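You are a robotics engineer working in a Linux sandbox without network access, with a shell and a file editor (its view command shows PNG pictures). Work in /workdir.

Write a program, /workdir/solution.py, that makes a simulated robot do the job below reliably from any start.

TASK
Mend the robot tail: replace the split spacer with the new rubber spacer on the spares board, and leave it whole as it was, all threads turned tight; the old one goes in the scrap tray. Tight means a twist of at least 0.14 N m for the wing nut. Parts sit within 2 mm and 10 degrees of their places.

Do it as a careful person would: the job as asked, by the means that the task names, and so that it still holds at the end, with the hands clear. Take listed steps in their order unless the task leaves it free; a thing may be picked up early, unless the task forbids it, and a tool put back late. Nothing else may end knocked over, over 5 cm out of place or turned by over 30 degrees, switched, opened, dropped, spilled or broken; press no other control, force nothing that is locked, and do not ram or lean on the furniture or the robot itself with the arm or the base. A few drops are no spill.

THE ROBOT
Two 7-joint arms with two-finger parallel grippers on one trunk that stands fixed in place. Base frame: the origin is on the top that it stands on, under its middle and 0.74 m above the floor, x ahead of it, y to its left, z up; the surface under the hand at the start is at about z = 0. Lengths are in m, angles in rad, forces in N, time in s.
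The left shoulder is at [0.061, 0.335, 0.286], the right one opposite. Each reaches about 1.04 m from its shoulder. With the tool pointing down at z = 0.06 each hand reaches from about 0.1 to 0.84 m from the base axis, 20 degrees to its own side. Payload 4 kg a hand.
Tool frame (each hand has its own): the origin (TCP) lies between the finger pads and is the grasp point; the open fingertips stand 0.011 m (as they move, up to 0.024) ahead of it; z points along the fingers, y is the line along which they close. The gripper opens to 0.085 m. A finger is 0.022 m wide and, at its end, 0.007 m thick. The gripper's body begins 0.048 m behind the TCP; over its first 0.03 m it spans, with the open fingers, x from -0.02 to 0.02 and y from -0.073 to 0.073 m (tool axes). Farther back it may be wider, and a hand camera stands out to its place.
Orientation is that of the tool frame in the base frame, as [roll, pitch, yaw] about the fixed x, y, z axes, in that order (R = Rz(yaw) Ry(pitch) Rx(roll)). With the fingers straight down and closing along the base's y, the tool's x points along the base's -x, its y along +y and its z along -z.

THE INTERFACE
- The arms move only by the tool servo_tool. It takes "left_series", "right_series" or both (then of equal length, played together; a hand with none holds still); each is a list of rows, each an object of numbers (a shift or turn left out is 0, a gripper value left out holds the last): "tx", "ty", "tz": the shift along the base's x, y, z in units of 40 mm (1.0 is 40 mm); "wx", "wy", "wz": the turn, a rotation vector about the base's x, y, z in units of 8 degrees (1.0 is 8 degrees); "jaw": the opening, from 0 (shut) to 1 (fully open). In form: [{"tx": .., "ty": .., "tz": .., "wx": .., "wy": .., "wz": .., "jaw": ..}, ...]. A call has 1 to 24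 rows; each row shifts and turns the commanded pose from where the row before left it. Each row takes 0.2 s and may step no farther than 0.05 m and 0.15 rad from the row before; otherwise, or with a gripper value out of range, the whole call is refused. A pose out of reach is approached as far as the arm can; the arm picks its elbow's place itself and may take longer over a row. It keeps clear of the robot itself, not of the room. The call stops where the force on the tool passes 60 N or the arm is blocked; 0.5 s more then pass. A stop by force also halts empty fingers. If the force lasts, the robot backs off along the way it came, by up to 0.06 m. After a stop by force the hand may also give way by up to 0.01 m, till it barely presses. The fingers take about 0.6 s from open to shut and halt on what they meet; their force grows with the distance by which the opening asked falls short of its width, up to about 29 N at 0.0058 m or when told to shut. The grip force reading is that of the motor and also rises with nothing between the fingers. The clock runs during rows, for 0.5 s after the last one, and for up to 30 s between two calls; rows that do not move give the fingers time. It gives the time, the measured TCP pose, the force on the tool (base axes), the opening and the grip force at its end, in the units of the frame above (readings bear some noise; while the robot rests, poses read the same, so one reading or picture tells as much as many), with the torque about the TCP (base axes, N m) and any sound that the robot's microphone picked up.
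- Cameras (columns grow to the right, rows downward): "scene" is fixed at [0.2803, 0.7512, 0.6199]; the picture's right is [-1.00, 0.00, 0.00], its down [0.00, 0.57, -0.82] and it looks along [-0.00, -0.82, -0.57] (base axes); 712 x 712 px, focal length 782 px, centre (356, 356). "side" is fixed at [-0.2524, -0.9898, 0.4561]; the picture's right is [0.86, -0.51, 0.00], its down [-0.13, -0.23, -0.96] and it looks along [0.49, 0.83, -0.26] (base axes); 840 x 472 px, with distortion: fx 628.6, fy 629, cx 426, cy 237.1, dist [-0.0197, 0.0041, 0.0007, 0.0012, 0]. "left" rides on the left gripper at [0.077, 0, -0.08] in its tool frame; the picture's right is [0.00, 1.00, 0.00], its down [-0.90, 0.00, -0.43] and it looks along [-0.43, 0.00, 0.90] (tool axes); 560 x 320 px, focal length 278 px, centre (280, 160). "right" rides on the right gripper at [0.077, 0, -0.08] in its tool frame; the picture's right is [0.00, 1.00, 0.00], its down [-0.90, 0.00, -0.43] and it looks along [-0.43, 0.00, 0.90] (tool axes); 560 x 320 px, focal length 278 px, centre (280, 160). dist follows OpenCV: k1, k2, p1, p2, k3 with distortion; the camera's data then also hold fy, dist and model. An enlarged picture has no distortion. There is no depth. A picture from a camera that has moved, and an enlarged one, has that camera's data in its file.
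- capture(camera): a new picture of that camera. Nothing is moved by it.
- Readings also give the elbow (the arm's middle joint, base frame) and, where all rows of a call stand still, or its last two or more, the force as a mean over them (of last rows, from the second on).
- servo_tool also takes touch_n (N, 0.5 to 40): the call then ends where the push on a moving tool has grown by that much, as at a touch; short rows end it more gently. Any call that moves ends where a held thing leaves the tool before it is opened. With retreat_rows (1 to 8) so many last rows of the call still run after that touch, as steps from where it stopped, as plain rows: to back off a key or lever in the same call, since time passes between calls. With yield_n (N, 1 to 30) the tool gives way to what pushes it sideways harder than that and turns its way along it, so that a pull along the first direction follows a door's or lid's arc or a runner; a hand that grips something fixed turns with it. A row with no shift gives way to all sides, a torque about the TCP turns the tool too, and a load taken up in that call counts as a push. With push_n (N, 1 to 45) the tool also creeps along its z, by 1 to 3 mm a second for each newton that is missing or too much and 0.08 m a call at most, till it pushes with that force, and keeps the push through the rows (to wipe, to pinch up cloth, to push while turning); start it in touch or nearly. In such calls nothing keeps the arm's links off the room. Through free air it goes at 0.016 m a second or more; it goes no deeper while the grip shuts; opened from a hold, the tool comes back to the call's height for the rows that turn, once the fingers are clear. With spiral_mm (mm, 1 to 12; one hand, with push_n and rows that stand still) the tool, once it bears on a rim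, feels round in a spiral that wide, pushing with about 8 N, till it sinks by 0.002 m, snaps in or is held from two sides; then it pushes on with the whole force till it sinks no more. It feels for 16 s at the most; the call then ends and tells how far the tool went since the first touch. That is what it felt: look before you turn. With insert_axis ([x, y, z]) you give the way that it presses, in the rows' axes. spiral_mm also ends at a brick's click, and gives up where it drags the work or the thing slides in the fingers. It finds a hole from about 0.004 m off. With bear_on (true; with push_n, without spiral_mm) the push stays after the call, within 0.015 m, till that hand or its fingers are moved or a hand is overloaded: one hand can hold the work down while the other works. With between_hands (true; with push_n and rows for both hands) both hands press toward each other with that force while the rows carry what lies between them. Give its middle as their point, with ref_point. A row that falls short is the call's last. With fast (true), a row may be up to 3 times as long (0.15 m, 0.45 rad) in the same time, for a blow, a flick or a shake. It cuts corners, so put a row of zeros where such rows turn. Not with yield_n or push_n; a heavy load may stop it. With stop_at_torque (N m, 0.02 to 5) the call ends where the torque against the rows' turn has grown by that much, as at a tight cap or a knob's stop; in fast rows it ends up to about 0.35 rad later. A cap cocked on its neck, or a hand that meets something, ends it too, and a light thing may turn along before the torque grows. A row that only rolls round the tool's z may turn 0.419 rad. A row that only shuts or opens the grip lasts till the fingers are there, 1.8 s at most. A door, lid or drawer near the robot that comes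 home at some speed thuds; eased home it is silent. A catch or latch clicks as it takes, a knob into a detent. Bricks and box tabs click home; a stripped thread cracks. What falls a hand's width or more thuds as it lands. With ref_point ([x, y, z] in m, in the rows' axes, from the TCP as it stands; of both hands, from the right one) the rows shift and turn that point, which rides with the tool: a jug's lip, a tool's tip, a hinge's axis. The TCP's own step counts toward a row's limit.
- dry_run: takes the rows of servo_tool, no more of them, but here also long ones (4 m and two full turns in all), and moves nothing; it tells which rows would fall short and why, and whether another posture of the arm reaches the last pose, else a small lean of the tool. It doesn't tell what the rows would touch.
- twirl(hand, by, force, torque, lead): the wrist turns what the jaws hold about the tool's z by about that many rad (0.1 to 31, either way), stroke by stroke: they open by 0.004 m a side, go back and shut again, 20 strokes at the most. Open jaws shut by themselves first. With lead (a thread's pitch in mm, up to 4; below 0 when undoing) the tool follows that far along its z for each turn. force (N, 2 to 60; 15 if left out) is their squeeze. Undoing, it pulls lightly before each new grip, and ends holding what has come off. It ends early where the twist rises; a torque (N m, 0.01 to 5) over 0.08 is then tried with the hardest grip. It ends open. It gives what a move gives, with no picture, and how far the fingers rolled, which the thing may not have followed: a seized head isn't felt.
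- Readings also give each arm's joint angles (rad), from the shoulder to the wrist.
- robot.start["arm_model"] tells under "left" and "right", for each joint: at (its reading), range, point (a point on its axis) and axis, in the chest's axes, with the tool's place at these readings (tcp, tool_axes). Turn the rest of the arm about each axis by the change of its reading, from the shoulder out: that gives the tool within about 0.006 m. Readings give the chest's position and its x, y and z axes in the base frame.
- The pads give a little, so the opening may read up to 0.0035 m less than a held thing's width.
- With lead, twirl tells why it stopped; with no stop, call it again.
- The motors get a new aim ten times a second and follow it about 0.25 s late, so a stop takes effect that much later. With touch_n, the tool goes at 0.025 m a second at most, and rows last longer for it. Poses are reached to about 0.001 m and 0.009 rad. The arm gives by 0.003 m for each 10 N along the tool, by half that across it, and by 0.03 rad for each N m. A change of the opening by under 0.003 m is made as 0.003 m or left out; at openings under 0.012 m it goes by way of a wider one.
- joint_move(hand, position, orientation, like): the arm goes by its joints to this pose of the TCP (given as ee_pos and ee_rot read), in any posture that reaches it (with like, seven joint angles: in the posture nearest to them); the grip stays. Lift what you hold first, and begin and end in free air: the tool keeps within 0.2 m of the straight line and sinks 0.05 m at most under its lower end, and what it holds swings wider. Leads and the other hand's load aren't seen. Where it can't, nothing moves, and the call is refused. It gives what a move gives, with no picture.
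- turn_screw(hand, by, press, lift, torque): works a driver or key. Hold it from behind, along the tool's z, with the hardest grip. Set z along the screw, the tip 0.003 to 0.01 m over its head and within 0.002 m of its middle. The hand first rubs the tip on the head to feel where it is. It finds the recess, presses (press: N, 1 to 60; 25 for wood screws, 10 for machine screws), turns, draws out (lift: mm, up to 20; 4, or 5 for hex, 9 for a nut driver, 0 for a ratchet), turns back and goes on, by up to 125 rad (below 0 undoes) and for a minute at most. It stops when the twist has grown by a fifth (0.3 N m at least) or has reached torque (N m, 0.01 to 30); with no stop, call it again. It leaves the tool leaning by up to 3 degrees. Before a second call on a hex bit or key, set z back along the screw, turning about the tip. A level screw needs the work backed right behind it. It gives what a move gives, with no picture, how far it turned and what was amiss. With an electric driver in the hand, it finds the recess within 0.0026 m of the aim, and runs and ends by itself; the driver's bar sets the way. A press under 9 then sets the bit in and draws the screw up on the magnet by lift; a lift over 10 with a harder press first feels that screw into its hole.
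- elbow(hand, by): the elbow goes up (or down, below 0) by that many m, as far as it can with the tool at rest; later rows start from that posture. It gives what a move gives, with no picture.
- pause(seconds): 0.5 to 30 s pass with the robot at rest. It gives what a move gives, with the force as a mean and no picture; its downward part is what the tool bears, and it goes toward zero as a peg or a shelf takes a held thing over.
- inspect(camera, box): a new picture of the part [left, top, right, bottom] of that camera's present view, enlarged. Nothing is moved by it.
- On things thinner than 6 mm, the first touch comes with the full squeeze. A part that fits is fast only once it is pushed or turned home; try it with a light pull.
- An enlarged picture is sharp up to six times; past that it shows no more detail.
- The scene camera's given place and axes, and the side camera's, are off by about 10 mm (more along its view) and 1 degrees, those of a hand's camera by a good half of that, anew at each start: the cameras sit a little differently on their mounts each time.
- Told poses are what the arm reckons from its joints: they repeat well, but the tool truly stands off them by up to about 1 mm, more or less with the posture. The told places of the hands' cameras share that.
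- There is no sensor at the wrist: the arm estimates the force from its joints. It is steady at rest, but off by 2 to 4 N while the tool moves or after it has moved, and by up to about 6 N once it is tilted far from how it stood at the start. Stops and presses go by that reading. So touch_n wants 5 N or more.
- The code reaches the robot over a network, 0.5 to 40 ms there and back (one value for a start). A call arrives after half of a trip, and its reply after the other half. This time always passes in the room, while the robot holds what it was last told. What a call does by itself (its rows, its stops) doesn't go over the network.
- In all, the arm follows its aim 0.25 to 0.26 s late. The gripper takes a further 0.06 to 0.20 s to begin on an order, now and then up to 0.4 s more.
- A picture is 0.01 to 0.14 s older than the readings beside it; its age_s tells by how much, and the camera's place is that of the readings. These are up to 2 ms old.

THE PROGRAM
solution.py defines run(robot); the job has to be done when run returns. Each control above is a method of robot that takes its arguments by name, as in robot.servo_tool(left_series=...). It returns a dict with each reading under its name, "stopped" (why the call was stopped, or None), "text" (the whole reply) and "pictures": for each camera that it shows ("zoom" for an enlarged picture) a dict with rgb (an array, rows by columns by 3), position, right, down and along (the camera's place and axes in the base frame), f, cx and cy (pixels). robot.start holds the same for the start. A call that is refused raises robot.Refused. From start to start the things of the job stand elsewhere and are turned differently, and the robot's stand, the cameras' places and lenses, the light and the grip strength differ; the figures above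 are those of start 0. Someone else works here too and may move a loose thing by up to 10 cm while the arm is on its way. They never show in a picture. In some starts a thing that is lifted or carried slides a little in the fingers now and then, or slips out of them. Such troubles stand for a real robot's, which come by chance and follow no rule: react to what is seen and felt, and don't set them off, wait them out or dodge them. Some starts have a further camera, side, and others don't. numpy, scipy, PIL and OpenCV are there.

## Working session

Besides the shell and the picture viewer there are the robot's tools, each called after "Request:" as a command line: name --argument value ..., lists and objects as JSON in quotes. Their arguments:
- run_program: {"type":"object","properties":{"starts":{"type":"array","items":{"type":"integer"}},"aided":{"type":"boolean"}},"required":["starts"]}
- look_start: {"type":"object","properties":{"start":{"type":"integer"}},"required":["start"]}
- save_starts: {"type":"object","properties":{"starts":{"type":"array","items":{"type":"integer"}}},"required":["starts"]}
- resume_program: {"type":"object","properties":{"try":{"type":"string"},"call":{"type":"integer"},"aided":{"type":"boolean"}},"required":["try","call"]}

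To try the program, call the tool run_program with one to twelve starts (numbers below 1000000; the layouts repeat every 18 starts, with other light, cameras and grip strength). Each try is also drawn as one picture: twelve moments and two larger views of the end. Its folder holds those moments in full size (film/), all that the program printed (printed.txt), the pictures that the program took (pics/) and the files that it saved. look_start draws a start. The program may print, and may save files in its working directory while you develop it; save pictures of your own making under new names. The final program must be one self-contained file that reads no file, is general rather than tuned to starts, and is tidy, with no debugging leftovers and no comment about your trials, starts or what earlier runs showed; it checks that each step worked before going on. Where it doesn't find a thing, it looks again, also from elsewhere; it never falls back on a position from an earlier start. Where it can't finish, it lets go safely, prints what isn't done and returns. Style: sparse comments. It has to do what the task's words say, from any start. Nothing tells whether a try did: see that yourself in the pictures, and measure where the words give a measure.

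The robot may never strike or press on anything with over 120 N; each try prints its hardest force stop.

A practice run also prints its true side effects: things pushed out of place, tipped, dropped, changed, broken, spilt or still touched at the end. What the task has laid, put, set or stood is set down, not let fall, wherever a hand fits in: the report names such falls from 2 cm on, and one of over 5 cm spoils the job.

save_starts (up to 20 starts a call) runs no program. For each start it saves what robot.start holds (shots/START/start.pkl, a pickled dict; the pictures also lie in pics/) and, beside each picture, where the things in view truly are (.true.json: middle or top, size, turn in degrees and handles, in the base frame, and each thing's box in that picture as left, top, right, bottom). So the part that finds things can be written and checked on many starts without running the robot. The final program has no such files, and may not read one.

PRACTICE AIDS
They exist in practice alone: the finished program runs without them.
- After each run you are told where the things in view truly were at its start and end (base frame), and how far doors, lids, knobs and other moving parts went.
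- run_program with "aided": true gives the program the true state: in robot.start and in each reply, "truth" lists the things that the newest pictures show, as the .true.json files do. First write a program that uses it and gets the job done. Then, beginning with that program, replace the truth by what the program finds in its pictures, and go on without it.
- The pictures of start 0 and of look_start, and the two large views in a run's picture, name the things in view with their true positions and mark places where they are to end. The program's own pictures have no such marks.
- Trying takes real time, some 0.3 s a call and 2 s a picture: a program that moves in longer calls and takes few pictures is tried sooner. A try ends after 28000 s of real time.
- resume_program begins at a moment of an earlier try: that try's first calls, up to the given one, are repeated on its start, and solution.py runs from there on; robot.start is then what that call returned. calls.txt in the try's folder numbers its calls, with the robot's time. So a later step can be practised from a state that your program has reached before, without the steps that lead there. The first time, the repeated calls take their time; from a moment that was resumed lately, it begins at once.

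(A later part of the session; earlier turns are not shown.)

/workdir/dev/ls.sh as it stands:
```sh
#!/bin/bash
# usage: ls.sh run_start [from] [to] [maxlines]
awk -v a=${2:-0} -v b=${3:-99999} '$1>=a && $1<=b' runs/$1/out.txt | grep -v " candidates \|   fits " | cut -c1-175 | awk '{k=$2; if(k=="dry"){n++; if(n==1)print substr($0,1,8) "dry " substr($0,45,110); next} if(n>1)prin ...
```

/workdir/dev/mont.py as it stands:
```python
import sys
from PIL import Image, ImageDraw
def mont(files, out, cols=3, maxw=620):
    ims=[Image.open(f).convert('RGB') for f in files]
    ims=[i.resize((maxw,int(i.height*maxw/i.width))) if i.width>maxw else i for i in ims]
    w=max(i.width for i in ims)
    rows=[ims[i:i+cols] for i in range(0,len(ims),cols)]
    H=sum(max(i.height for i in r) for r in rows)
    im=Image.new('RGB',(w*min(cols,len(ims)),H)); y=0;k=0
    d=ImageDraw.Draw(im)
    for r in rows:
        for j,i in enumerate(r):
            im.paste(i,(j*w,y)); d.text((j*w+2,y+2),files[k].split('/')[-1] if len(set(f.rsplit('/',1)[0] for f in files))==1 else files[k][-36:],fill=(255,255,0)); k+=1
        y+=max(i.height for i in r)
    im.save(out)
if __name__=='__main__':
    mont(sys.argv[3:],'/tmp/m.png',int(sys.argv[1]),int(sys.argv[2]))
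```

Request:
run_program --starts '[1005,1006,1007,2005,2006,2007,2008,2009,3001,3003,3004,4002]' --aided true

```text
start 1005: the program ran to its end; ended at 289 s after 251 calls; force stops 0; side effects: none; picture: runs/024_start1005/film.png
truly, at the start (base frame, m): tail stand middle [0.417, -0.102, 0.088], turned -148.0 degrees; tail segment middle [0.412, -0.106, 0.036], turned -148.0 degrees; rubber spacer middle [0.417, -0.102, 0.049], turned -148.0 degrees; tail segment middle [0.412, -0.106, 0.062], turned -148.0 degrees; rubber spacer middle [0.417, -0.102, 0.075], turned -148.0 degrees; tail segment middle [0.412, -0.106, 0.088], turned -148.0 degrees; rubber spacer middle [0.414, 0.175, 0.01], turned 161.0 degrees; tail segment middle [0.412, -0.106, 0.113], turned -148.0 degrees; rubber spacer middle [0.417, -0.102, 0.126], turned -148.0 degrees; tail segment middle [0.412, -0.106, 0.139], turned -148.0 degrees; wing nut middle [0.417, -0.102, 0.157], turned -148.0 degrees; tail tip middle [0.417, -0.102, 0.184], turned -148.0 degrees; split spacer middle [0.417, -0.102, 0.101], turned -148.0 degrees; scrap tray top [0.422, -0.298, 0.004], turned -122.0 degrees; scrap tray middle [0.422, -0.298, 0.015], turned -122.0 degrees; tail leaflet middle [0.611, 0.001, 0.133], turned -90.0 degrees
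truly, at the end (base frame, m): tail stand middle [0.417, -0.102, 0.088], turned -148.0 degrees; tail segment middle [0.412, -0.106, 0.036], turned -148.0 degrees; rubber spacer middle [0.417, -0.102, 0.049], turned -148.0 degrees; tail segment middle [0.412, -0.106, 0.062], turned -148.0 degrees; rubber spacer middle [0.417, -0.102, 0.075], turned -148.0 degrees; tail segment middle [0.412, -0.106, 0.088], turned -148.0 degrees; rubber spacer middle [0.414, 0.175, 0.01], turned 161.0 degrees; tail segment middle [0.412, -0.106, 0.113], turned -148.0 degrees; rubber spacer middle [0.417, -0.102, 0.126], turned -148.0 degrees; tail segment middle [0.412, -0.106, 0.139], turned -148.0 degrees; wing nut middle [0.417, -0.102, 0.157], turned -148.0 degrees; tail tip middle [0.502, -0.372, 0.009], turned 4.0 degrees; split spacer middle [0.417, -0.102, 0.101], turned -148.0 degrees; scrap tray top [0.422, -0.298, 0.004], turned -122.0 degrees; tail leaflet middle [0.611, 0.001, 0.133], turned -90.0 degrees; scrap tray middle [0.422, -0.298, 0.015], turned -122.0 degrees
Stopped: the tip is not to be found. Not done: drop; drop; drop; drop; drop.

start 1006: the program ran to its end; ended at 455 s after 311 calls; force stops 0; side effects: none; picture: runs/024_start1006/film.png
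truly, at the start (base frame, m): tail stand middle [0.283, -0.094, 0.088], turned -74.0 degrees; tail segment middle [0.284, -0.101, 0.036], turned -74.0 degrees; rubber spacer middle [0.283, -0.094, 0.049], turned -74.0 degrees; tail segment middle [0.284, -0.101, 0.062], turned -74.0 degrees; rubber spacer middle [0.283, -0.094, 0.075], turned -74.0 degrees; tail segment middle [0.284, -0.101, 0.088], turned -74.0 degrees; rubber spacer middle [0.227, 0.18, 0.013], turned 173.0 degrees; tail segment middle [0.284, -0.101, 0.113], turned -74.0 degrees; rubber spacer middle [0.283, -0.094, 0.126], turned -74.0 degrees; tail segment middle [0.285, -0.101, 0.139], turned -74.0 degrees; wing nut middle [0.283, -0.094, 0.157], turned -74.0 degrees; tail tip middle [0.283, -0.094, 0.184], turned -74.0 degrees; split spacer middle [0.283, -0.094, 0.101], turned -74.0 degrees; scrap tray top [0.273, -0.315, 0.004], turned -124.0 degrees; tail leaflet middle [0.483, -0.078, 0.133], turned -91.0 degrees; scrap tray middle [0.273, -0.315, 0.015], turned -124.0 degrees
truly, at the end (base frame, m): tail stand middle [0.283, -0.094, 0.088], turned -74.0 degrees; tail segment middle [0.284, -0.101, 0.036], turned -74.0 degrees; rubber spacer middle [0.283, -0.094, 0.049], turned -74.0 degrees; tail segment middle [0.284, -0.101, 0.062], turned -74.0 degrees; rubber spacer middle [0.283, -0.094, 0.075], turned -74.0 degrees; tail segment middle [0.284, -0.101, 0.088], turned -74.0 degrees; rubber spacer middle [0.227, 0.18, 0.013], turned 173.0 degrees; tail segment middle [0.284, -0.101, 0.113], turned -74.0 degrees; rubber spacer middle [0.283, -0.094, 0.126], turned -74.0 degrees; tail segment middle [0.285, -0.101, 0.139], turned -74.0 degrees; wing nut middle [0.283, -0.094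, 0.157], turned -74.0 degrees; tail tip middle [0.335, -0.054, 0.009], turned -142.0 degrees; split spacer middle [0.283, -0.094, 0.101], turned -74.0 degrees; scrap tray top [0.273, -0.315, 0.004], turned -124.0 degrees; spares board middle [0.222, 0.124, 0.004], turned -60.0 degrees; tail leaflet middle [0.483, -0.078, 0.133], turned -91.0 degrees
Stopped: no clear pose is in reach. Not done: drop; drop; drop; drop.

start 1007: the program ran to its end; ended at 818 s after 685 calls; force stops 0; side effects: none; picture: runs/024_start1007/film.png
truly, at the start (base frame, m): tail stand middle [0.333, 0.057, 0.088], turned -71.0 degrees; tail segment middle [0.335, 0.051, 0.036], turned -71.0 degrees; rubber spacer middle [0.333, 0.057, 0.049], turned -71.0 degrees; tail segment middle [0.335, 0.051, 0.062], turned -71.0 degrees; rubber spacer middle [0.333, 0.057, 0.075], turned -71.0 degrees; tail segment middle [0.335, 0.051, 0.088], turned -71.0 degrees; rubber spacer middle [0.39, 0.317, 0.013], turned -120.0 degrees; tail segment middle [0.335, 0.051, 0.113], turned -71.0 degrees; rubber spacer middle [0.333, 0.057, 0.126], turned -71.0 degrees; tail segment middle [0.335, 0.051, 0.139], turned -71.0 degrees; wing nut middle [0.333, 0.057, 0.157], turned -71.0 degrees; tail tip middle [0.333, 0.057, 0.184], turned -71.0 degrees; split spacer middle [0.333, 0.057, 0.101], turned -71.0 degrees; scrap tray top [0.3, -0.151, 0.004], turned -91.0 degrees; spares board middle [0.373, 0.278, 0.004], turned -86.0 degrees; scrap tray middle [0.3, -0.151, 0.015], turned -91.0 degrees
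truly, at the end (base frame, m): tail stand middle [0.333, 0.057, 0.088], turned -71.0 degrees; tail segment middle [0.335, 0.051, 0.036], turned -71.0 degrees; rubber spacer middle [0.333, 0.057, 0.049], turned -71.0 degrees; tail segment middle [0.335, 0.051, 0.062], turned -71.0 degrees; rubber spacer middle [0.333, 0.057, 0.075], turned -71.0 degrees; tail segment middle [0.335, 0.051, 0.088], turned -71.0 degrees; rubber spacer middle [0.39, 0.317, 0.013], turned -120.0 degrees; tail segment middle [0.335, 0.051, 0.113], turned -71.0 degrees; rubber spacer middle [0.333, 0.057, 0.126], turned -71.0 degrees; tail segment middle [0.335, 0.051, 0.139], turned -71.0 degrees; wing nut middle [0.333, 0.057, 0.157], turned -71.0 degrees; tail tip middle [0.33, 0.069, 0.181], turned 153.0 degrees; split spacer middle [0.333, 0.057, 0.101], turned -71.0 degrees; scrap tray top [0.3, -0.151, 0.004], turned -91.0 degrees; tail leaflet middle [0.585, 0.03, 0.133], turned -90.0 degrees; scrap tray middle [0.3, -0.151, 0.015], turned -91.0 degrees
Stopped: the tip is not to be found. Not done: drop.

start 2005: the program ran to its end; ended at 1239 s after 941 calls; force stops 0; side effects: none; picture: runs/024_start2005/film.png
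truly, at the start (base frame, m): tail stand middle [0.422, 0.075, 0.088], turned -119.0 degrees; tail segment middle [0.419, 0.069, 0.036], turned -119.0 degrees; rubber spacer middle [0.422, 0.075, 0.049], turned -119.0 degrees; tail segment middle [0.419, 0.069, 0.062], turned -119.0 degrees; rubber spacer middle [0.422, 0.075, 0.075], turned -119.0 degrees; tail segment middle [0.419, 0.069, 0.088], turned -119.0 degrees; rubber spacer middle [0.363, 0.232, 0.012], turned 27.0 degrees; tail segment middle [0.419, 0.069, 0.113], turned -119.0 degrees; rubber spacer middle [0.422, 0.075, 0.126], turned -119.0 degrees; tail segment middle [0.419, 0.069, 0.139], turned -119.0 degrees; wing nut middle [0.422, 0.075, 0.157], turned -119.0 degrees; tail tip middle [0.422, 0.075, 0.184], turned -119.0 degrees; split spacer middle [0.422, 0.075, 0.101], turned -119.0 degrees; scrap tray top [0.374, -0.276, 0.004], turned -112.0 degrees; tail leaflet middle [0.627, -0.04, 0.133], turned -90.0 degrees; scrap tray middle [0.374, -0.276, 0.015], turned -112.0 degrees
truly, at the end (base frame, m): tail stand middle [0.422, 0.075, 0.088], turned -118.0 degrees; tail segment middle [0.419, 0.069, 0.036], turned -118.0 degrees; rubber spacer middle [0.422, 0.075, 0.049], turned -118.0 degrees; tail segment middle [0.419, 0.069, 0.062], turned -118.0 degrees; rubber spacer middle [0.422, 0.075, 0.075], turned -118.0 degrees; tail segment middle [0.419, 0.069, 0.088], turned -118.0 degrees; rubber spacer middle [0.363, 0.231, 0.012], turned 25.0 degrees; tail segment middle [0.419, 0.069, 0.113], turned -118.0 degrees; rubber spacer middle [0.422, 0.075, 0.126], turned -118.0 degrees; tail segment middle [0.419, 0.069, 0.139], turned -118.0 degrees; wing nut middle [0.311, -0.004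, 0.008], turned 164.0 degrees; tail tip middle [0.416, -0.061, 0.017], turned -120.0 degrees; split spacer middle [0.422, 0.075, 0.101], turned -118.0 degrees; tail leaflet middle [0.627, -0.04, 0.133], turned -90.0 degrees; spares board middle [0.418, 0.234, 0.004], turned -78.0 degrees; scrap tray middle [0.374, -0.276, 0.015], turned -112.0 degrees

start 2006: the program ran to its end; ended at 2124 s after 1814 calls; force stops 0; side effects: none; picture: runs/024_start2006/film.png
truly, at the start (base frame, m): tail stand middle [0.213, -0.139, 0.088], turned -113.0 degrees; tail segment middle [0.21, -0.145, 0.036], turned -113.0 degrees; rubber spacer middle [0.213, -0.139, 0.049], turned -113.0 degrees; tail segment middle [0.21, -0.145, 0.062], turned -113.0 degrees; rubber spacer middle [0.213, -0.139, 0.075], turned -113.0 degrees; tail segment middle [0.21, -0.145, 0.088], turned -113.0 degrees; rubber spacer middle [0.358, 0.27, 0.013], turned 41.0 degrees; tail segment middle [0.21, -0.145, 0.113], turned -113.0 degrees; rubber spacer middle [0.213, -0.139, 0.126], turned -113.0 degrees; tail segment middle [0.21, -0.145, 0.139], turned -113.0 degrees; wing nut middle [0.213, -0.139, 0.157], turned -113.0 degrees; tail tip middle [0.213, -0.139, 0.184], turned -113.0 degrees; split spacer middle [0.213, -0.139, 0.101], turned -113.0 degrees; scrap tray top [0.361, -0.22, 0.004], turned -114.0 degrees; tail leaflet middle [0.596, -0.031, 0.133], turned -83.0 degrees; scrap tray middle [0.361, -0.22, 0.015], turned -114.0 degrees
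truly, at the end (base frame, m): tail stand middle [0.213, -0.139, 0.088], turned -113.0 degrees; tail segment middle [0.21, -0.145, 0.036], turned -113.0 degrees; rubber spacer middle [0.213, -0.139, 0.049], turned -113.0 degrees; tail segment middle [0.21, -0.145, 0.062], turned -113.0 degrees; rubber spacer middle [0.213, -0.139, 0.075], turned -113.0 degrees; tail segment middle [0.21, -0.145, 0.088], turned -113.0 degrees; rubber spacer middle [0.358, 0.27, 0.013], turned 41.0 degrees; tail segment middle [0.21, -0.145, 0.113], turned -113.0 degrees; rubber spacer middle [0.213, -0.139, 0.126], turned -113.0 degrees; tail segment middle [0.211, -0.145, 0.139], turned -113.0 degrees; wing nut middle [0.221, -0.15, 0.155], turned -112.0 degrees; tail tip middle [0.283, -0.028, 0.017], turned -116.0 degrees; split spacer middle [0.213, -0.139, 0.101], turned -113.0 degrees; scrap tray middle [0.361, -0.22, 0.015], turned -114.0 degrees; tail leaflet middle [0.596, -0.031, 0.133], turned -83.0 degrees
Stopped: the wing nut is not to be found. Not done: drop; drop.

start 2007: the program ran to its end; ended at 947 s after 698 calls; force stops 0; side effects: none; picture: runs/024_start2007/film.png
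truly, at the start (base frame, m): tail stand middle [0.402, -0.01, 0.088], turned -106.0 degrees; tail segment middle [0.4, -0.017, 0.036], turned -106.0 degrees; rubber spacer middle [0.402, -0.01, 0.049], turned -106.0 degrees; tail segment middle [0.4, -0.017, 0.062], turned -106.0 degrees; rubber spacer middle [0.402, -0.01, 0.075], turned -106.0 degrees; tail segment middle [0.4, -0.017, 0.088], turned -106.0 degrees; rubber spacer middle [0.357, 0.238, 0.013], turned -18.0 degrees; tail segment middle [0.4, -0.017, 0.113], turned -106.0 degrees; rubber spacer middle [0.402, -0.01, 0.126], turned -106.0 degrees; tail segment middle [0.401, -0.017, 0.139], turned -106.0 degrees; wing nut middle [0.402, -0.01, 0.157], turned -106.0 degrees; tail tip middle [0.402, -0.01, 0.184], turned -106.0 degrees; split spacer middle [0.402, -0.01, 0.101], turned -106.0 degrees; scrap tray top [0.343, -0.249, 0.004], turned -94.0 degrees; tail leaflet middle [0.584, 0.033, 0.133], turned -89.0 degrees; spares board middle [0.392, 0.247, 0.004], turned -91.0 degrees
truly, at the end (base frame, m): tail stand middle [0.402, -0.01, 0.088], turned -106.0 degrees; tail segment middle [0.4, -0.017, 0.036], turned -106.0 degrees; rubber spacer middle [0.402, -0.01, 0.049], turned -106.0 degrees; tail segment middle [0.4, -0.017, 0.062], turned -106.0 degrees; rubber spacer middle [0.402, -0.01, 0.075], turned -106.0 degrees; tail segment middle [0.4, -0.017, 0.088], turned -106.0 degrees; rubber spacer middle [0.357, 0.238, 0.013], turned -18.0 degrees; tail segment middle [0.4, -0.017, 0.113], turned -106.0 degrees; rubber spacer middle [0.402, -0.01, 0.126], turned -106.0 degrees; tail segment middle [0.401, -0.017, 0.139], turned -106.0 degrees; wing nut middle [0.272, -0.05, 0.008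], turned 158.0 degrees; tail tip middle [0.324, -0.121, 0.017], turned -105.0 degrees; split spacer middle [0.402, -0.01, 0.101], turned -106.0 degrees; scrap tray top [0.343, -0.249, 0.004], turned -94.0 degrees; scrap tray middle [0.343, -0.249, 0.015], turned -94.0 degrees; tail leaflet middle [0.584, 0.033, 0.133], turned -89.0 degrees

start 2008: the program ran to its end; ended at 938 s after 676 calls; force stops 0; side effects: none; picture: runs/024_start2008/film.png
truly, at the start (base frame, m): tail stand middle [0.358, -0.045, 0.088], turned -9.0 degrees; tail segment middle [0.365, -0.046, 0.036], turned -9.0 degrees; rubber spacer middle [0.358, -0.045, 0.049], turned -9.0 degrees; tail segment middle [0.365, -0.046, 0.062], turned -9.0 degrees; rubber spacer middle [0.358, -0.045, 0.075], turned -9.0 degrees; tail segment middle [0.365, -0.046, 0.088], turned -9.0 degrees; rubber spacer middle [0.392, 0.264, 0.012], turned 129.0 degrees; tail segment middle [0.365, -0.046, 0.113], turned -9.0 degrees; rubber spacer middle [0.358, -0.045, 0.126], turned -9.0 degrees; tail segment middle [0.365, -0.045, 0.139], turned -9.0 degrees; wing nut middle [0.358, -0.045, 0.157], turned -9.0 degrees; tail tip middle [0.358, -0.045, 0.184], turned -9.0 degrees; split spacer middle [0.358, -0.045, 0.101], turned -9.0 degrees; scrap tray top [0.357, -0.261, 0.004], turned -109.0 degrees; scrap tray middle [0.357, -0.261, 0.015], turned -109.0 degrees; tail leaflet middle [0.569, -0.005, 0.133], turned -86.0 degrees
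truly, at the end (base frame, m): tail stand middle [0.359, -0.044, 0.088], turned -8.0 degrees; tail segment middle [0.365, -0.045, 0.036], turned -8.0 degrees; rubber spacer middle [0.359, -0.044, 0.049], turned -8.0 degrees; tail segment middle [0.365, -0.045, 0.062], turned -8.0 degrees; rubber spacer middle [0.359, -0.044, 0.075], turned -8.0 degrees; tail segment middle [0.365, -0.045, 0.088], turned -8.0 degrees; rubber spacer middle [0.392, 0.264, 0.012], turned 129.0 degrees; tail segment middle [0.365, -0.045, 0.113], turned -8.0 degrees; rubber spacer middle [0.358, -0.044, 0.126], turned -8.0 degrees; tail segment middle [0.365, -0.045, 0.139], turned -8.0 degrees; wing nut middle [0.329, 0.087, 0.008], turned 105.0 degrees; tail tip middle [0.231, -0.092, 0.017], turned -15.0 degrees; split spacer middle [0.359, -0.044, 0.101], turned -8.0 degrees; scrap tray top [0.357, -0.261, 0.004], turned -109.0 degrees; spares board middle [0.338, 0.225, 0.004], turned -90.0 degrees; tail leaflet middle [0.569, -0.005, 0.133], turned -86.0 degrees

start 2009: the program ran to its end; ended at 467 s after 718 calls; force stops 0; side effects: none; picture: runs/024_start2009/film.png
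truly, at the start (base frame, m): tail stand middle [0.292, 0.117, 0.088], turned -93.0 degrees; tail segment middle [0.291, 0.111, 0.036], turned -93.0 degrees; rubber spacer middle [0.292, 0.117, 0.049], turned -93.0 degrees; tail segment middle [0.291, 0.111, 0.062], turned -93.0 degrees; rubber spacer middle [0.292, 0.117, 0.075], turned -93.0 degrees; tail segment middle [0.291, 0.111, 0.088], turned -93.0 degrees; rubber spacer middle [0.349, 0.316, 0.011], turned 60.0 degrees; tail segment middle [0.291, 0.111, 0.113], turned -93.0 degrees; rubber spacer middle [0.292, 0.117, 0.126], turned -93.0 degrees; tail segment middle [0.291, 0.111, 0.139], turned -93.0 degrees; wing nut middle [0.292, 0.117, 0.157], turned -93.0 degrees; tail tip middle [0.292, 0.117, 0.184], turned -93.0 degrees; split spacer middle [0.292, 0.117, 0.101], turned -93.0 degrees; scrap tray top [0.32, -0.117, 0.004], turned -125.0 degrees; tail leaflet middle [0.515, 0.03, 0.133], turned -86.0 degrees; spares board middle [0.291, 0.273, 0.004], turned -104.0 degrees
truly, at the end (base frame, m): tail stand middle [0.291, 0.117, 0.088], turned -93.0 degrees; tail segment middle [0.291, 0.111, 0.036], turned -93.0 degrees; rubber spacer middle [0.292, 0.117, 0.049], turned -93.0 degrees; tail segment middle [0.291, 0.111, 0.062], turned -93.0 degrees; rubber spacer middle [0.292, 0.117, 0.075], turned -93.0 degrees; tail segment middle [0.291, 0.111, 0.088], turned -93.0 degrees; rubber spacer middle [0.349, 0.316, 0.011], turned 60.0 degrees; tail segment middle [0.291, 0.111, 0.113], turned -93.0 degrees; rubber spacer middle [0.292, 0.117, 0.126], turned -93.0 degrees; tail segment middle [0.291, 0.111, 0.139], turned -93.0 degrees; wing nut middle [0.279, 0.116, 0.155], turned 44.0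 degrees; tail tip middle [0.212, 0.007, 0.017], turned -90.0 degrees; split spacer middle [0.292, 0.117, 0.101], turned -93.0 degrees; scrap tray top [0.32, -0.117, 0.004], turned -125.0 degrees
Stopped: no clear pose is in reach. Not done: drop; drop; drop; drop.

start 3001: the program ran to its end; ended at 1040 s after 890 calls; force stops 0; side effects: none; picture: runs/024_start3001/film.png
truly, at the start (base frame, m): tail stand middle [0.263, -0.058, 0.088], turned -125.0 degrees; tail segment middle [0.259, -0.064, 0.036], turned -125.0 degrees; rubber spacer middle [0.263, -0.058, 0.049], turned -125.0 degrees; tail segment middle [0.259, -0.064, 0.062], turned -125.0 degrees; rubber spacer middle [0.263, -0.058, 0.075], turned -125.0 degrees; tail segment middle [0.259, -0.064, 0.088], turned -125.0 degrees; rubber spacer middle [0.214, 0.171, 0.013], turned -17.0 degrees; tail segment middle [0.259, -0.064, 0.113], turned -125.0 degrees; rubber spacer middle [0.263, -0.058, 0.126], turned -125.0 degrees; tail segment middle [0.259, -0.064, 0.139], turned -125.0 degrees; wing nut middle [0.263, -0.058, 0.157], turned -125.0 degrees; tail tip middle [0.263, -0.058, 0.184], turned -125.0 degrees; split spacer middle [0.263, -0.058, 0.101], turned -125.0 degrees; scrap tray top [0.211, -0.225, 0.004], turned -105.0 degrees; tail leaflet middle [0.481, 0.011, 0.133], turned -89.0 degrees; scrap tray middle [0.211, -0.225, 0.015], turned -105.0 degrees
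truly, at the end (base frame, m): tail stand middle [0.263, -0.058, 0.088], turned -124.0 degrees; tail segment middle [0.259, -0.063, 0.036], turned -124.0 degrees; rubber spacer middle [0.263, -0.058, 0.049], turned -124.0 degrees; tail segment middle [0.259, -0.063, 0.062], turned -124.0 degrees; rubber spacer middle [0.263, -0.058, 0.075], turned -124.0 degrees; tail segment middle [0.259, -0.063, 0.088], turned -124.0 degrees; rubber spacer middle [0.214, 0.171, 0.013], turned -17.0 degrees; tail segment middle [0.26, -0.063, 0.114], turned -124.0 degrees; rubber spacer middle [0.263, -0.058, 0.127], turned -124.0 degrees; tail segment middle [0.136, -0.111, 0.008], turned 135.0 degrees; wing nut middle [0.152, 0.02, 0.008], turned -13.0 degrees; tail tip middle [0.329, 0.08, 0.009], turned -64.0 degrees; split spacer middle [0.263, -0.058, 0.101], turned -124.0 degrees; scrap tray top [0.211, -0.225, 0.004], turned -105.0 degrees; scrap tray middle [0.211, -0.225, 0.015], turned -105.0 degrees; tail leaflet middle [0.482, 0.012, 0.133], turned -89.0 degrees

start 3003: the program ran to its end; ended at 836 s after 615 calls; force stops 0; side effects: none; picture: runs/024_start3003/film.png
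truly, at the start (base frame, m): tail stand middle [0.417, -0.102, 0.088], turned -148.0 degrees; tail segment middle [0.412, -0.106, 0.036], turned -148.0 degrees; rubber spacer middle [0.417, -0.102, 0.049], turned -148.0 degrees; tail segment middle [0.412, -0.106, 0.062], turned -148.0 degrees; rubber spacer middle [0.417, -0.102, 0.075], turned -148.0 degrees; tail segment middle [0.412, -0.106, 0.088], turned -148.0 degrees; rubber spacer middle [0.414, 0.175, 0.01], turned 161.0 degrees; tail segment middle [0.412, -0.106, 0.113], turned -148.0 degrees; rubber spacer middle [0.417, -0.102, 0.126], turned -148.0 degrees; tail segment middle [0.412, -0.106, 0.139], turned -148.0 degrees; wing nut middle [0.417, -0.102, 0.157], turned -148.0 degrees; tail tip middle [0.417, -0.102, 0.184], turned -148.0 degrees; split spacer middle [0.417, -0.102, 0.101], turned -148.0 degrees; scrap tray top [0.422, -0.298, 0.004], turned -122.0 degrees; tail leaflet middle [0.611, 0.001, 0.133], turned -90.0 degrees; spares board middle [0.377, 0.235, 0.004], turned -94.0 degrees
truly, at the end (base frame, m): tail stand middle [0.418, -0.103, 0.088], turned -148.0 degrees; tail segment middle [0.412, -0.106, 0.036], turned -148.0 degrees; rubber spacer middle [0.417, -0.102, 0.049], turned -148.0 degrees; tail segment middle [0.412, -0.106, 0.062], turned -148.0 degrees; rubber spacer middle [0.417, -0.102, 0.075], turned -148.0 degrees; tail segment middle [0.412, -0.106, 0.088], turned -148.0 degrees; rubber spacer middle [0.414, 0.175, 0.01], turned 161.0 degrees; tail segment middle [0.412, -0.106, 0.114], turned -148.0 degrees; rubber spacer middle [0.418, -0.102, 0.127], turned -148.0 degrees; tail segment middle [0.418, 0.046, 0.008], turned 82.0 degrees; wing nut middle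 [0.329, -0.204, 0.008], turned -28.0 degrees; tail tip middle [0.281, -0.124, 0.017], turned -153.0 degrees; split spacer middle [0.417, -0.102, 0.101], turned -148.0 degrees; scrap tray top [0.422, -0.298, 0.004], turned -122.0 degrees; tail leaflet middle [0.611, 0.001, 0.133], turned -90.0 degrees; spares board middle [0.377, 0.235, 0.004], turned -94.0 degrees

start 3004: the program ran to its end; ended at 967 s after 931 calls; force stops 0; side effects: none; picture: runs/024_start3004/film.png
truly, at the start (base frame, m): tail stand middle [0.283, -0.094, 0.088], turned -74.0 degrees; tail segment middle [0.284, -0.1, 0.036], turned -74.0 degrees; rubber spacer middle [0.283, -0.094, 0.049], turned -74.0 degrees; tail segment middle [0.284, -0.1, 0.062], turned -74.0 degrees; rubber spacer middle [0.283, -0.094, 0.075], turned -74.0 degrees; tail segment middle [0.284, -0.1, 0.088], turned -74.0 degrees; rubber spacer middle [0.227, 0.181, 0.013], turned 173.0 degrees; tail segment middle [0.284, -0.1, 0.113], turned -74.0 degrees; rubber spacer middle [0.283, -0.094, 0.126], turned -74.0 degrees; tail segment middle [0.285, -0.101, 0.139], turned -74.0 degrees; wing nut middle [0.283, -0.094, 0.157], turned -74.0 degrees; tail tip middle [0.283, -0.094, 0.184], turned -74.0 degrees; split spacer middle [0.283, -0.094, 0.101], turned -74.0 degrees; scrap tray top [0.273, -0.315, 0.004], turned -124.0 degrees; tail leaflet middle [0.483, -0.078, 0.133], turned -91.0 degrees; scrap tray middle [0.273, -0.315, 0.015], turned -124.0 degrees
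truly, at the end (base frame, m): tail stand middle [0.283, -0.094, 0.088], turned -74.0 degrees; tail segment middle [0.284, -0.1, 0.036], turned -74.0 degrees; rubber spacer middle [0.283, -0.094, 0.049], turned -74.0 degrees; tail segment middle [0.284, -0.1, 0.062], turned -74.0 degrees; rubber spacer middle [0.283, -0.094, 0.075], turned -74.0 degrees; tail segment middle [0.284, -0.1, 0.088], turned -74.0 degrees; rubber spacer middle [0.227, 0.181, 0.013], turned 173.0 degrees; tail segment middle [0.284, -0.1, 0.114], turned -74.0 degrees; rubber spacer middle [0.283, -0.094, 0.127], turned -74.0 degrees; tail segment middle [0.174, -0.166, 0.008], turned 75.0 degrees; wing nut middle [0.148, -0.081, 0.008], turned 32.0 degrees; tail tip middle [0.371, -0.026, 0.009], turned 132.0 degrees; split spacer middle [0.283, -0.094, 0.101], turned -74.0 degrees; scrap tray top [0.273, -0.315, 0.004], turned -124.0 degrees; scrap tray middle [0.273, -0.315, 0.015], turned -124.0 degrees; tail leaflet middle [0.484, -0.078, 0.133], turned -91.0 degrees

start 4002: the program ran to its end; ended at 495 s after 378 calls; force stops 1, the hardest at 61 N; side effects: none; picture: runs/024_start4002/film.png
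truly, at the start (base frame, m): tail stand middle [0.283, -0.132, 0.088], turned -84.0 degrees; tail segment middle [0.284, -0.138, 0.036], turned -84.0 degrees; rubber spacer middle [0.283, -0.132, 0.049], turned -84.0 degrees; tail segment middle [0.284, -0.138, 0.062], turned -84.0 degrees; rubber spacer middle [0.283, -0.132, 0.075], turned -84.0 degrees; tail segment middle [0.284, -0.138, 0.088], turned -84.0 degrees; rubber spacer middle [0.324, 0.198, 0.013], turned 162.0 degrees; tail segment middle [0.284, -0.138, 0.113], turned -84.0 degrees; rubber spacer middle [0.283, -0.132, 0.126], turned -84.0 degrees; tail segment middle [0.284, -0.138, 0.139], turned -84.0 degrees; wing nut middle [0.283, -0.132, 0.157], turned -84.0 degrees; tail tip middle [0.283, -0.132, 0.184], turned -84.0 degrees; split spacer middle [0.283, -0.132, 0.101], turned -84.0 degrees; scrap tray top [0.294, -0.354, 0.004], turned -107.0 degrees; tail leaflet middle [0.481, -0.105, 0.133], turned -86.0 degrees; scrap tray middle [0.294, -0.354, 0.015], turned -107.0 degrees
truly, at the end (base frame, m): tail stand middle [0.283, -0.132, 0.088], turned -84.0 degrees; tail segment middle [0.284, -0.138, 0.036], turned -84.0 degrees; rubber spacer middle [0.283, -0.132, 0.049], turned -84.0 degrees; tail segment middle [0.284, -0.138, 0.062], turned -84.0 degrees; rubber spacer middle [0.283, -0.132, 0.075], turned -84.0 degrees; tail segment middle [0.284, -0.138, 0.088], turned -84.0 degrees; rubber spacer middle [0.388, -0.17, 0.015], turned 124.0 degrees; tail segment middle [0.284, -0.138, 0.113], turned -84.0 degrees; rubber spacer middle [0.283, -0.132, 0.126], turned -84.0 degrees; tail segment middle [0.284, -0.138, 0.139], turned -84.0 degrees; wing nut middle [0.283, -0.132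, 0.157], turned -84.0 degrees; tail tip middle [0.283, -0.132, 0.184], turned -84.0 degrees; split spacer middle [0.283, -0.132, 0.101], turned -84.0 degrees; scrap tray top [0.294, -0.354, 0.004], turned -107.0 degrees; spares board middle [0.284, 0.151, 0.004], turned -83.0 degrees; tail leaflet middle [0.481, -0.105, 0.133], turned -86.0 degrees
Stopped: no clear pose is in reach. Not done: drop; drop; drop; drop; drop; drop.
```

```bash
cd /workdir; for s in 1005 1006 1007 2005 2006 2007 2008 2009 3001 3003 3004 4002; do echo "== $s"; grep -h "DROP\|RECOVERED\|MISHAP\|GIVE UP\|CRASH\|fetched\|STOP" runs/024_start$s/out.txt | cut -c1-120 | awk '{k=$2 $3 $4 $5; if(k==p){n++; next} if(n)print "      x" n+1; n=0; p=k; print} END{if(n)print "      x" n+1}'; done
```

```text
== 1005
   85 === DROP tip r 0.004 pitch 0 [([0.085, -0.271, 0.009], 90)]
  172 MISHAP Mishap('the tip is not to be found') 
      x2
  287 GIVE UP Mishap('the tip is not to be found')
== 1006
   85 === DROP tip r 0.012 pitch 0 [([0.069, -0.045, 0.009], 90)]
  108 fetched tip 0.034
  118    STOP stopped in row 8 (left hand): the held thing left the tool; the commanded pose is now the measured one
  120 MISHAP Mishap('stopped in row 8 (left hand): the held thing left the tool; the commanded pose is now the measured 
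  195 === RECOVERED
  215 === DROP tip r 0.004 pitch 0 [([0.053, 0.04, 0.009], 90)]
  226 MISHAP NoRoom('no clear pose is in reach') 
      x8
  454 GIVE UP NoRoom('no clear pose is in reach')
== 1007
   29 MISHAP Mishap('the tail moved while it was measured') 
      x2
  141 === DROP tip r 0.035 pitch 0 [([-0.143, -0.139, 0.017], 0)]
  179 === RECOVERED
  199 === DROP tip r 0.004 pitch 0 [([0.113, 0.023, 0.009], 90)]
  222 fetched tip 0.0357
  353 === RECOVERED
  374 === DROP tip r 0.035 pitch 0 [([0.074, -0.328, 0.009], 90)]
  486 === RECOVERED
  507 === DROP tip r 0.05 pitch 0 [([-0.036, 0.033, 0.031], 0)]
  551 fetched tip 0.0179
  601 === RECOVERED
  624 === DROP tip r 0.012 pitch 0 [([-0.002, 0.012, 0.181], 0)]
  713 MISHAP Mishap('the tip is not to be found') 
      x2
  815 GIVE UP Mishap('the tip is not to be found')
== 2005
  308 === DROP wing nut r 0.025 pitch 0 [([0.083, 0.201, 0.007], 90)]
  419 === RECOVERED
  441 === DROP wing nut r 0.05 pitch 1.2 [([0.005, 0.084, 0.006], 127)]
  475 fetched wing nut 0.0144
  498 MISHAP NoRoom('no clear pose is in reach') 
  528 fetched wing nut 0.0172
  667 === RECOVERED
  689 === DROP wing nut r 0.004 pitch 0 [([-0.113, 0.178, 0.007], 90)]
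  725 MISHAP Mishap('the fingers missed the wing nut') 
      x2
  784 MISHAP Mishap('something is under the fingers') 
  852    STOP stopped in row 3 (left hand): the held thing left the tool; the commanded pose is now the measured one
  852 MISHAP Mishap('stopped in row 3 (left hand): the held thing left the tool; the commanded pose is now the measured 
  949 === RECOVERED
  973 === DROP wing nut r 0.004 pitch 1.2 [([-0.002, 0.072, 0.008], 0)]
 1009 fetched wing nut 0.0341
 1142 MISHAP Mishap('the fingers missed the wing nut') 
 1236 === RECOVERED
== 2006
  315 === DROP wing nut r 0.004 pitch 0 [([0.053, 0.094, 0.007], 90)]
  370 fetched wing nut 0
  370 MISHAP Mishap('the fingers missed the wing nut') 
  420 fetched wing nut 0.0151
  457 MISHAP Mishap('the fingers missed the wing nut') 
  492    STOP stopped in row 10 (left hand): the held thing left the tool; the commanded pose is now the measured one
  494 MISHAP Mishap('stopped in row 10 (left hand): the held thing left the tool; the commanded pose is now the measured
  505 === RECOVERED
  542 fetched wing nut 0.0137
  590 === DROP wing nut r 0.012 pitch 1.2 [([-0.03, 0.129, 0.006], 127)]
  714 === RECOVERED
  734 === DROP wing nut r 0.012 pitch 0 [([0.008, -0.01, 0.155], 0)]
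  762 MISHAP NoRoom('no clear pose is in reach') 
  965 MISHAP Mishap('the wing nut is not to be found') 
      x7
 2122 GIVE UP Mishap('the wing nut is not to be found')
== 2007
  313 === DROP wing nut r 0.025 pitch 0 [([-0.065, 0.095, 0.006], 127)]
  360 MISHAP Mishap('something is under the wing nut') 
  454 === RECOVERED
  478 === DROP wing nut r 0.05 pitch 1.2 [([-0.008, 0.143, 0.008], 0)]
  523 === RECOVERED
  546 === DROP wing nut r 0.004 pitch 0 [([-0.003, 0.102, 0.006], 127)]
  766 === RECOVERED
  789 === DROP wing nut r 0.035 pitch 1.2 [([-0.008, 0.143, 0.007], 90)]
  817 MISHAP Mishap('the fingers missed the wing nut') 
      x2
  943 === RECOVERED
== 2008
  294 === DROP wing nut r 0.025 pitch 0 [([-0.165, 0.014, 0.007], 90)]
  390 === RECOVERED
  415 === DROP wing nut r 0.05 pitch 1.2 [([0.034, 0.16, 0.007], 90)]
  441 MISHAP Mishap('the fingers missed the wing nut') 
  532 === RECOVERED
  556 === DROP wing nut r 0.025 pitch 0 [([-0.108, 0.173, 0.006], 127)]
  641 === RECOVERED
  655    STOP stopped in row 17 (left hand): the held thing left the tool; the commanded pose is now the measured one
  659 MISHAP Mishap('stopped in row 17 (left hand): the held thing left the tool; the commanded pose is now the measured
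  692 fetched wing nut 0.0152
  697    STOP stopped in row 4 (left hand): the held thing left the tool; the commanded pose is now the measured one
  698 MISHAP Mishap('stopped in row 4 (left hand): the held thing left the tool; the commanded pose is now the measured 
  731 fetched wing nut 0.0133
  782 === DROP wing nut r 0.012 pitch 1.2 [([-0.025, 0.096, 0.006], 127)]
  812 MISHAP Mishap('the fingers missed the wing nut') 
      x2
  934 === RECOVERED
== 2009
  319 === DROP wing nut r 0.012 pitch 0 [([-0.012, -0.002, 0.155], 0)]
  440 MISHAP Mishap('the wing nut is not to be found') 
  461 MISHAP NoRoom('no clear pose is in reach') 
  466 GIVE UP NoRoom('no clear pose is in reach')
== 3001
  273    STOP stopped in row 1 (left hand): the held thing left the tool; the commanded pose is now the measured one
  274 MISHAP Mishap('stopped in row 1 (left hand): the held thing left the tool; the commanded pose is now the measured 
  310    STOP stopped in row 2 (left hand): the held thing left the tool; the commanded pose is now the measured one
  311 MISHAP Mishap('stopped in row 2 (left hand): the held thing left the tool; the commanded pose is now the measured 
  347 === DROP top segment r 0.012 pitch 0 [([0.107, 0.024, 0.013], 90)]
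  525 MISHAP Mishap('the top segment is not to be found') 
  573 fetched top segment 0.0345
  659 === RECOVERED
  681 === DROP top segment r 0.025 pitch 1.2 [([-0.08, 0.137, 0.013], 90)]
  748 === RECOVERED
  771 === DROP top segment r 0.012 pitch 0 [([-0.029, 0.169, 0.013], 90)]
  836 === RECOVERED
  860 === DROP top segment r 0.035 pitch 1.2 [([-0.07, 0.066, 0.008], 0)]
  928 === RECOVERED
  951 === DROP top segment r 0.035 pitch 0 [([-0.167, 0.186, 0.008], 180)]
 1038 === RECOVERED
== 3003
  344 === DROP top segment r 0.05 pitch 0 [([0.049, -0.058, 0.013], 90)]
  365 fetched top segment 0.016
  445 === RECOVERED
  471 === DROP top segment r 0.025 pitch 1.2 [([-0.027, 0.11, 0.008], 180)]
  510 === RECOVERED
  532 === DROP top segment r 0.012 pitch 0 [([-0.118, -0.036, 0.022], 90)]
  556 fetched top segment 0.016
  631 === RECOVERED
  653 === DROP top segment r 0.004 pitch 1.2 [([-0.05, 0.061, 0.008], 0)]
  731 === RECOVERED
  753 === DROP top segment r 0.025 pitch 0 [([0.033, 0.075, 0.008], 180)]
  778 fetched top segment 0.0315
  818 MISHAP Mishap('the fingers missed the top segment') 
  832 === RECOVERED
== 3004
  333 === DROP top segment r 0.05 pitch 0 [([0.078, 0.029, 0.013], 90)]
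  359 fetched top segment 0.016
  443 === RECOVERED
  466 === DROP top segment r 0.035 pitch 1.2 [([-0.057, 0.056, 0.014], 150)]
  538 === RECOVERED
  558 === DROP top segment r 0.05 pitch 0 [([0.05, -0.033, 0.022], 180)]
  710 fetched top segment 0.032
  764 === RECOVERED
  789 === DROP top segment r 0.035 pitch 1.2 [([0.0, 0.135, 0.013], 90)]
  817 fetched top segment 0.0163
  899 === RECOVERED
  920 === DROP top segment r 0.035 pitch 0 [([0.058, 0.127, 0.008], 180)]
  964 === RECOVERED
== 4002
   55 === DROP new spacer r 0.035 pitch 0 [([0.05, -0.017, 0.019], 180)]
   59    STOP stopped in row 14 (left hand): the force on the tool passed its limit at 61 N (the readings are from after
   63 MISHAP Mishap('stopped in row 14 (left hand): the force on the tool passed its limit at 61 N (the readings are fro
  106 fetched new spacer 0.0289
  160 === RECOVERED
  169    STOP stopped in row 6 (left hand): the held thing left the tool; the commanded pose is now the measured one
  171 MISHAP Mishap('stopped in row 6 (left hand): the held thing left the tool; the commanded pose is now the measured 
  208 === DROP new spacer r 0.025 pitch 1.2 [([0.03, 0.117, 0.016], 90)]
  232 fetched new spacer 0.0099
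  304 === RECOVERED
  324 === DROP new spacer r 0.025 pitch 0 [([0.105, -0.038, 0.015], 125)]
  331 MISHAP NoRoom('no clear pose is in reach') 
      x8
  494 GIVE UP NoRoom('no clear pose is in reach')
```

```bash
cd /workdir && bash dev/ls.sh 024_start1007 0 100 40; echo; bash dev/ls.sh 024_start4002 40 110 30; echo; bash dev/ls.sh 024_start3001 255 345 40; grep -h " mount " runs/02[0234]_*/out.txt | awk '{print $4}' | tr -d '[]' | awk -F, '{m=0; for(i=1;i<=NF;i++) if($i>m) m=$i; print m}' | sort -n | tail -12 | tr '\n' ' '
```

```text
   20 cal 0.749 0.8215 [0.328,0.0548,-0.0048] [0.3301,0.0536,0.1595]
   21 cal 0.7915 0.7388 [0.3285,0.0541,-0.0047] [0.33,0.0534,0.1601]
   24 cal 0.8696 0.8274 [0.335,0.0524,-0.0045] [0.336,0.0539,0.1603]
   28 cal 0.6401 0.8506 [0.3395,0.0601,-0.0039] [0.3352,0.06,0.1604]
   29 cal 0.7812 0.8461 [0.3352,0.0597,-0.0036] [0.3352,0.0597,0.1605]
   29 mount [1.6902,6.8052,-3.6559,0.9205,-6.0654,-3.4022,-3.5723,-1.8974,-3.6065,-0.4605,0.1429] [0.75,0.4098,0.5114,0.3631,0.7011,0.3348,3.983,0.2149,0.7084,0.4161]
   29 MISHAP Mishap('the tail moved while it was measured') 
   47 cal 0.7521 0.8088 [0.3282,0.0549,-0.0048] [0.3299,0.0536,0.1602]
   49 cal 0.7939 0.7508 [0.3285,0.0543,-0.0049] [0.33,0.0534,0.1598]
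   52 cal 0.8814 0.8319 [0.3351,0.0523,-0.0047] [0.3361,0.054,0.16]
   55 cal 0.6209 0.8576 [0.3403,0.0605,-0.0042] [0.3358,0.0603,0.1606]
   56 cal 0.7496 0.8623 [0.3375,0.0594,-0.0039] [0.3367,0.0595,0.1604]
   56 mount [2.2334,7.1721,-2.3911,1.4196,-10.4923,0.1917,-5.2526,-0.9138,-2.8236,-0.0521,0.1404] [0.2728,0.4359,0.1825,0.3936,0.4748,0.3865,2.8308,0.2389,0.2652,0.3006]
   56 MISHAP Mishap('the tail moved while it was measured') 
   75 cal 0.7449 0.8305 [0.3281,0.0546,-0.0051] [0.3302,0.0533,0.1593]
   76 cal 0.8034 0.7376 [0.3285,0.0541,-0.0048] [0.3302,0.0535,0.1597]
   79 cal 0.8725 0.84 [0.3351,0.0523,-0.0046] [0.3361,0.054,0.16]
   82 cal 0.7533 0.8455 [0.3374,0.0593,-0.0048] [0.3359,0.0602,0.1601]
   84 cal 0.7737 0.8538 [0.3376,0.059,-0.0036] [0.3367,0.0592,0.1605]
   84 mount [1.7714,7.3317,-2.0586,2.232,-8.2475,-4.0438,-5.1019,-0.6514,1.2262,-0.1614,0.065] [0.2134,0.4351,0.2297,0.5552,0.4944,0.4011,0.3034,0.4276,0.2696,0.3278]
   89 fit new spacer True 0.8126 0.9033 [0.3896,0.3164,0.0086] [0.0974,0.2225] -0.0002 err [-0.4,-0.5,0.6] yaw -120.0 tilt 0
   89    stands out 0.9989 0 0.7166
   89 === bring tip lay_aside
   96 fit tip True 0.8122 0.9259 [0.3325,0.0572,0.1667] [0.1655,-0.0376] -70.47 err [-0.4,0.2,-0.3] yaw -71.0 tilt 0

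   44 gripped new spacer 0.0315 10.1 [-0.0004,0.0001,-0.0002] [1.0,-0.6,2.2]
   52    >> ['heard: thud']
   55 === DROP new spacer r 0.035 pitch 0 [([0.05, -0.017, 0.019], 180)]
   59    STOP stopped in row 14 (left hand): the force on the tool passed its limit at 61 N (the readings are from after the stop); the commanded pose is now the measured one
   63 MISHAP Mishap('stopped in row 14 (left hand): the force on the tool passed its limit at 61 N (the readings are from after the stop); the commanded pose is now the measur
   93 fit new spacer True 0.7747 0.8871 [0.333,-0.1497,0.0151] [-0.0169,-0.1922] -0 err [-0.0,-0.7,1.1] yaw 76.0 tilt 180
   93    stands out 0.9989 0 0.5572
   93 === bring new spacer lay_aside
  106 fetched new spacer 0.0289

  257 fit wing nut True 0.6071 0 [0.2624,-0.0579,0.1554] [0.0953,-0.5924] -18.21 err [-0.6,0.0,-0.5] yaw -18.0 tilt 0
  265 gripped wing nut 0.034 26.6 [0.0002,0.0,-0.0002] [-0.4,-0.5,0.2]
  267 drawn True [-0.8,-1.6,-1.0]  0.0], [0.0, 1.0, 0.0], [0.0, 0.0, 1.0]]
  273    >> ['heard: thud']
  273    STOP stopped in row 1 (left hand): the held thing left the tool; the commanded pose is now the measured one
  274 MISHAP Mishap('stopped in row 1 (left hand): the held thing left the tool; the commanded pose is now the measured one') 
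  284 fit wing nut True 0.6716 0 [0.1524,0.0207,-0.0006] [-0.273,-0.0463] 166.9 err [0.4,0.7,-1.5] yaw -13.0 tilt 0
  284    stands out 0.5952 0 1
  284 === bring top segment lay_aside
  292 fit top segment True 0.7518 0.0242 [0.263,-0.0577,0.1311] [-0.2856,-0.0011] -124.2 err [0.3,-0.0,0.1] yaw -124.0 tilt 0
  301 gripped top segment 0.0315 26.6 [-0.0001,-0.0004,-0.0002] [-0.1,0.3,0.6]
  304 drawn True [-1.4,0.6,-0.6]  0.0], [0.0, 1.0, 0.0], [0.0, 0.0, 1.0]]
  310    >> ['heard: thud']
  310    STOP stopped in row 2 (left hand): the held thing left the tool; the commanded pose is now the measured one
  311 MISHAP Mishap('stopped in row 2 (left hand): the held thing left the tool; the commanded pose is now the measured one') 
  322 fit top segment True 0.8638 0 [0.2316,0.0911,-0.0003] [-0.1363,-0.3579] -122.8 err [0.0,0.6,-0.3] yaw -123.0 tilt 0
  322    stands out 0.9922 0 1
  327 fit top segment True 0.8115 0 [0.2309,0.0908,0.0002] [-0.0063,0.2036] -122.9 err [-0.6,0.3,0.2] yaw -123.0 tilt 0
  335 gripped top segment 0.0315 26.9 [-0.0001,0.0004,-0.0003] [0.3,0.4,-0.3]
  343    >> ['heard: thud']
0.8104 0.8648 0.8963 1.3017 1.352 1.3866 1.4241 1.7982 2.3357 2.6778 2.8308 3.983 
```

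```bash
cd /workdir && awk 'NR>=30 && NR<=50' runs/024_start4002/calls.txt | cut -c1-260; ls runs/024_start4002/film runs/024_start4002/*.jpg | head -30; grep -l "force on the tool passed" runs/02*/out.txt; grep -h "force on the tool passed" runs/02*/out.txt | grep STOP | cut -c1-100
```

```text
30 34.9 s inspect
31 35.9 s servo_tool
32 38.8 s servo_tool
33 39.7 s servo_tool
34 40.6 s servo_tool
35 41.5 s servo_tool
36 42.9 s servo_tool
37 43.8 s servo_tool
38 45.5 s servo_tool
39 47.8 s servo_tool
40 51.5 s servo_tool
41 52.4 s servo_tool
42 55.4 s pause
43 55.4 s capture
44 55.5 s dry_run
45 56.9 s servo_tool
46 57.8 s servo_tool
47 57.8 s capture
48 58.0 s dry_run
49 58.1 s dry_run
50 59.4 s servo_tool
runs/024_start4002/sk_001_t15_cal.jpg
runs/024_start4002/sk_002_t17_cal.jpg
runs/024_start4002/sk_003_t20_cal.jpg
runs/024_start4002/sk_004_t23_cal.jpg
runs/024_start4002/sk_005_t25_cal.jpg
runs/024_start4002/sk_006_t25_seek.jpg
runs/024_start4002/sk_007_t30_newspacer.jpg
runs/024_start4002/sk_008_t34_newspacer.jpg
runs/024_start4002/sk_009_t57_seek.jpg
runs/024_start4002/sk_010_t69_seek.jpg
runs/024_start4002/sk_011_t71_seek.jpg
runs/024_start4002/sk_012_t74_seek.jpg
runs/024_start4002/sk_013_t77_seek.jpg
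runs/024_start4002/sk_014_t81_seek.jpg
runs/024_start4002/sk_015_t86_seek.jpg
runs/024_start4002/sk_016_t89_seek.jpg
runs/024_start4002/sk_017_t92_newspacer.jpg
runs/024_start4002/sk_018_t126_seek.jpg
runs/024_start4002/sk_019_t130_newspacer.jpg
runs/024_start4002/sk_020_t135_newspacer.jpg
runs/024_start4002/sk_021_t153_newspacer.jpg
runs/024_start4002/sk_022_t160_newspacer.jpg
runs/024_start4002/sk_023_t162_newspacer.jpg
runs/024_start4002/sk_024_t180_seek.jpg
runs/024_start4002/sk_025_t182_newspacer.jpg
runs/024_start4002/sk_026_t185_newspacer.jpg
runs/024_start4002/sk_027_t213_seek.jpg
runs/024_start4002/sk_028_t217_newspacer.jpg
runs/024_start4002/sk_029_t250_seek.jpg
runs/024_start4002/sk_030_t254_newspacer.jpg
runs/024_start4002/out.txt
   59    STOP stopped in row 14 (left hand): the force on the tool passed its limit at 61 N (the rea
```

```bash
cd /workdir && awk 'NR>=50 && NR<=62' runs/024_start4002/calls.txt | cut -c1-100; grep "candidates" runs/024_start4002/out.txt | head -4 | cut -c1-250; ls runs/024_start4002/film; python3 dev/mont.py 2 1400 runs/024_start4002/sk_009_t57_seek.jpg runs/024_start4002/map.png runs/024_start4002/film/0[12]_*.png
```

```text
50 59.4 s servo_tool
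51 62.7 s servo_tool
52 64.2 s pause
53 65.4 s servo_tool
54 65.5 s dry_run
55 65.5 s dry_run
56 68.2 s servo_tool
57 69.5 s servo_tool
58 69.5 s capture
59 69.8 s dry_run
60 71.5 s servo_tool
61 71.5 s capture
62 71.8 s dry_run
   25 candidates [[0.3263,0.2014,0.01]]
   58 candidates [[0.7497,0.0696,0.01]]
   70 candidates []
   72 candidates []
00_0s.png
01_26s.png
02_55s.png
03_74s.png
04_99s.png
05_127s.png
06_168s.png
07_208s.png
08_260s.png
09_321s.png
10_405s.png
11_495s.png
```

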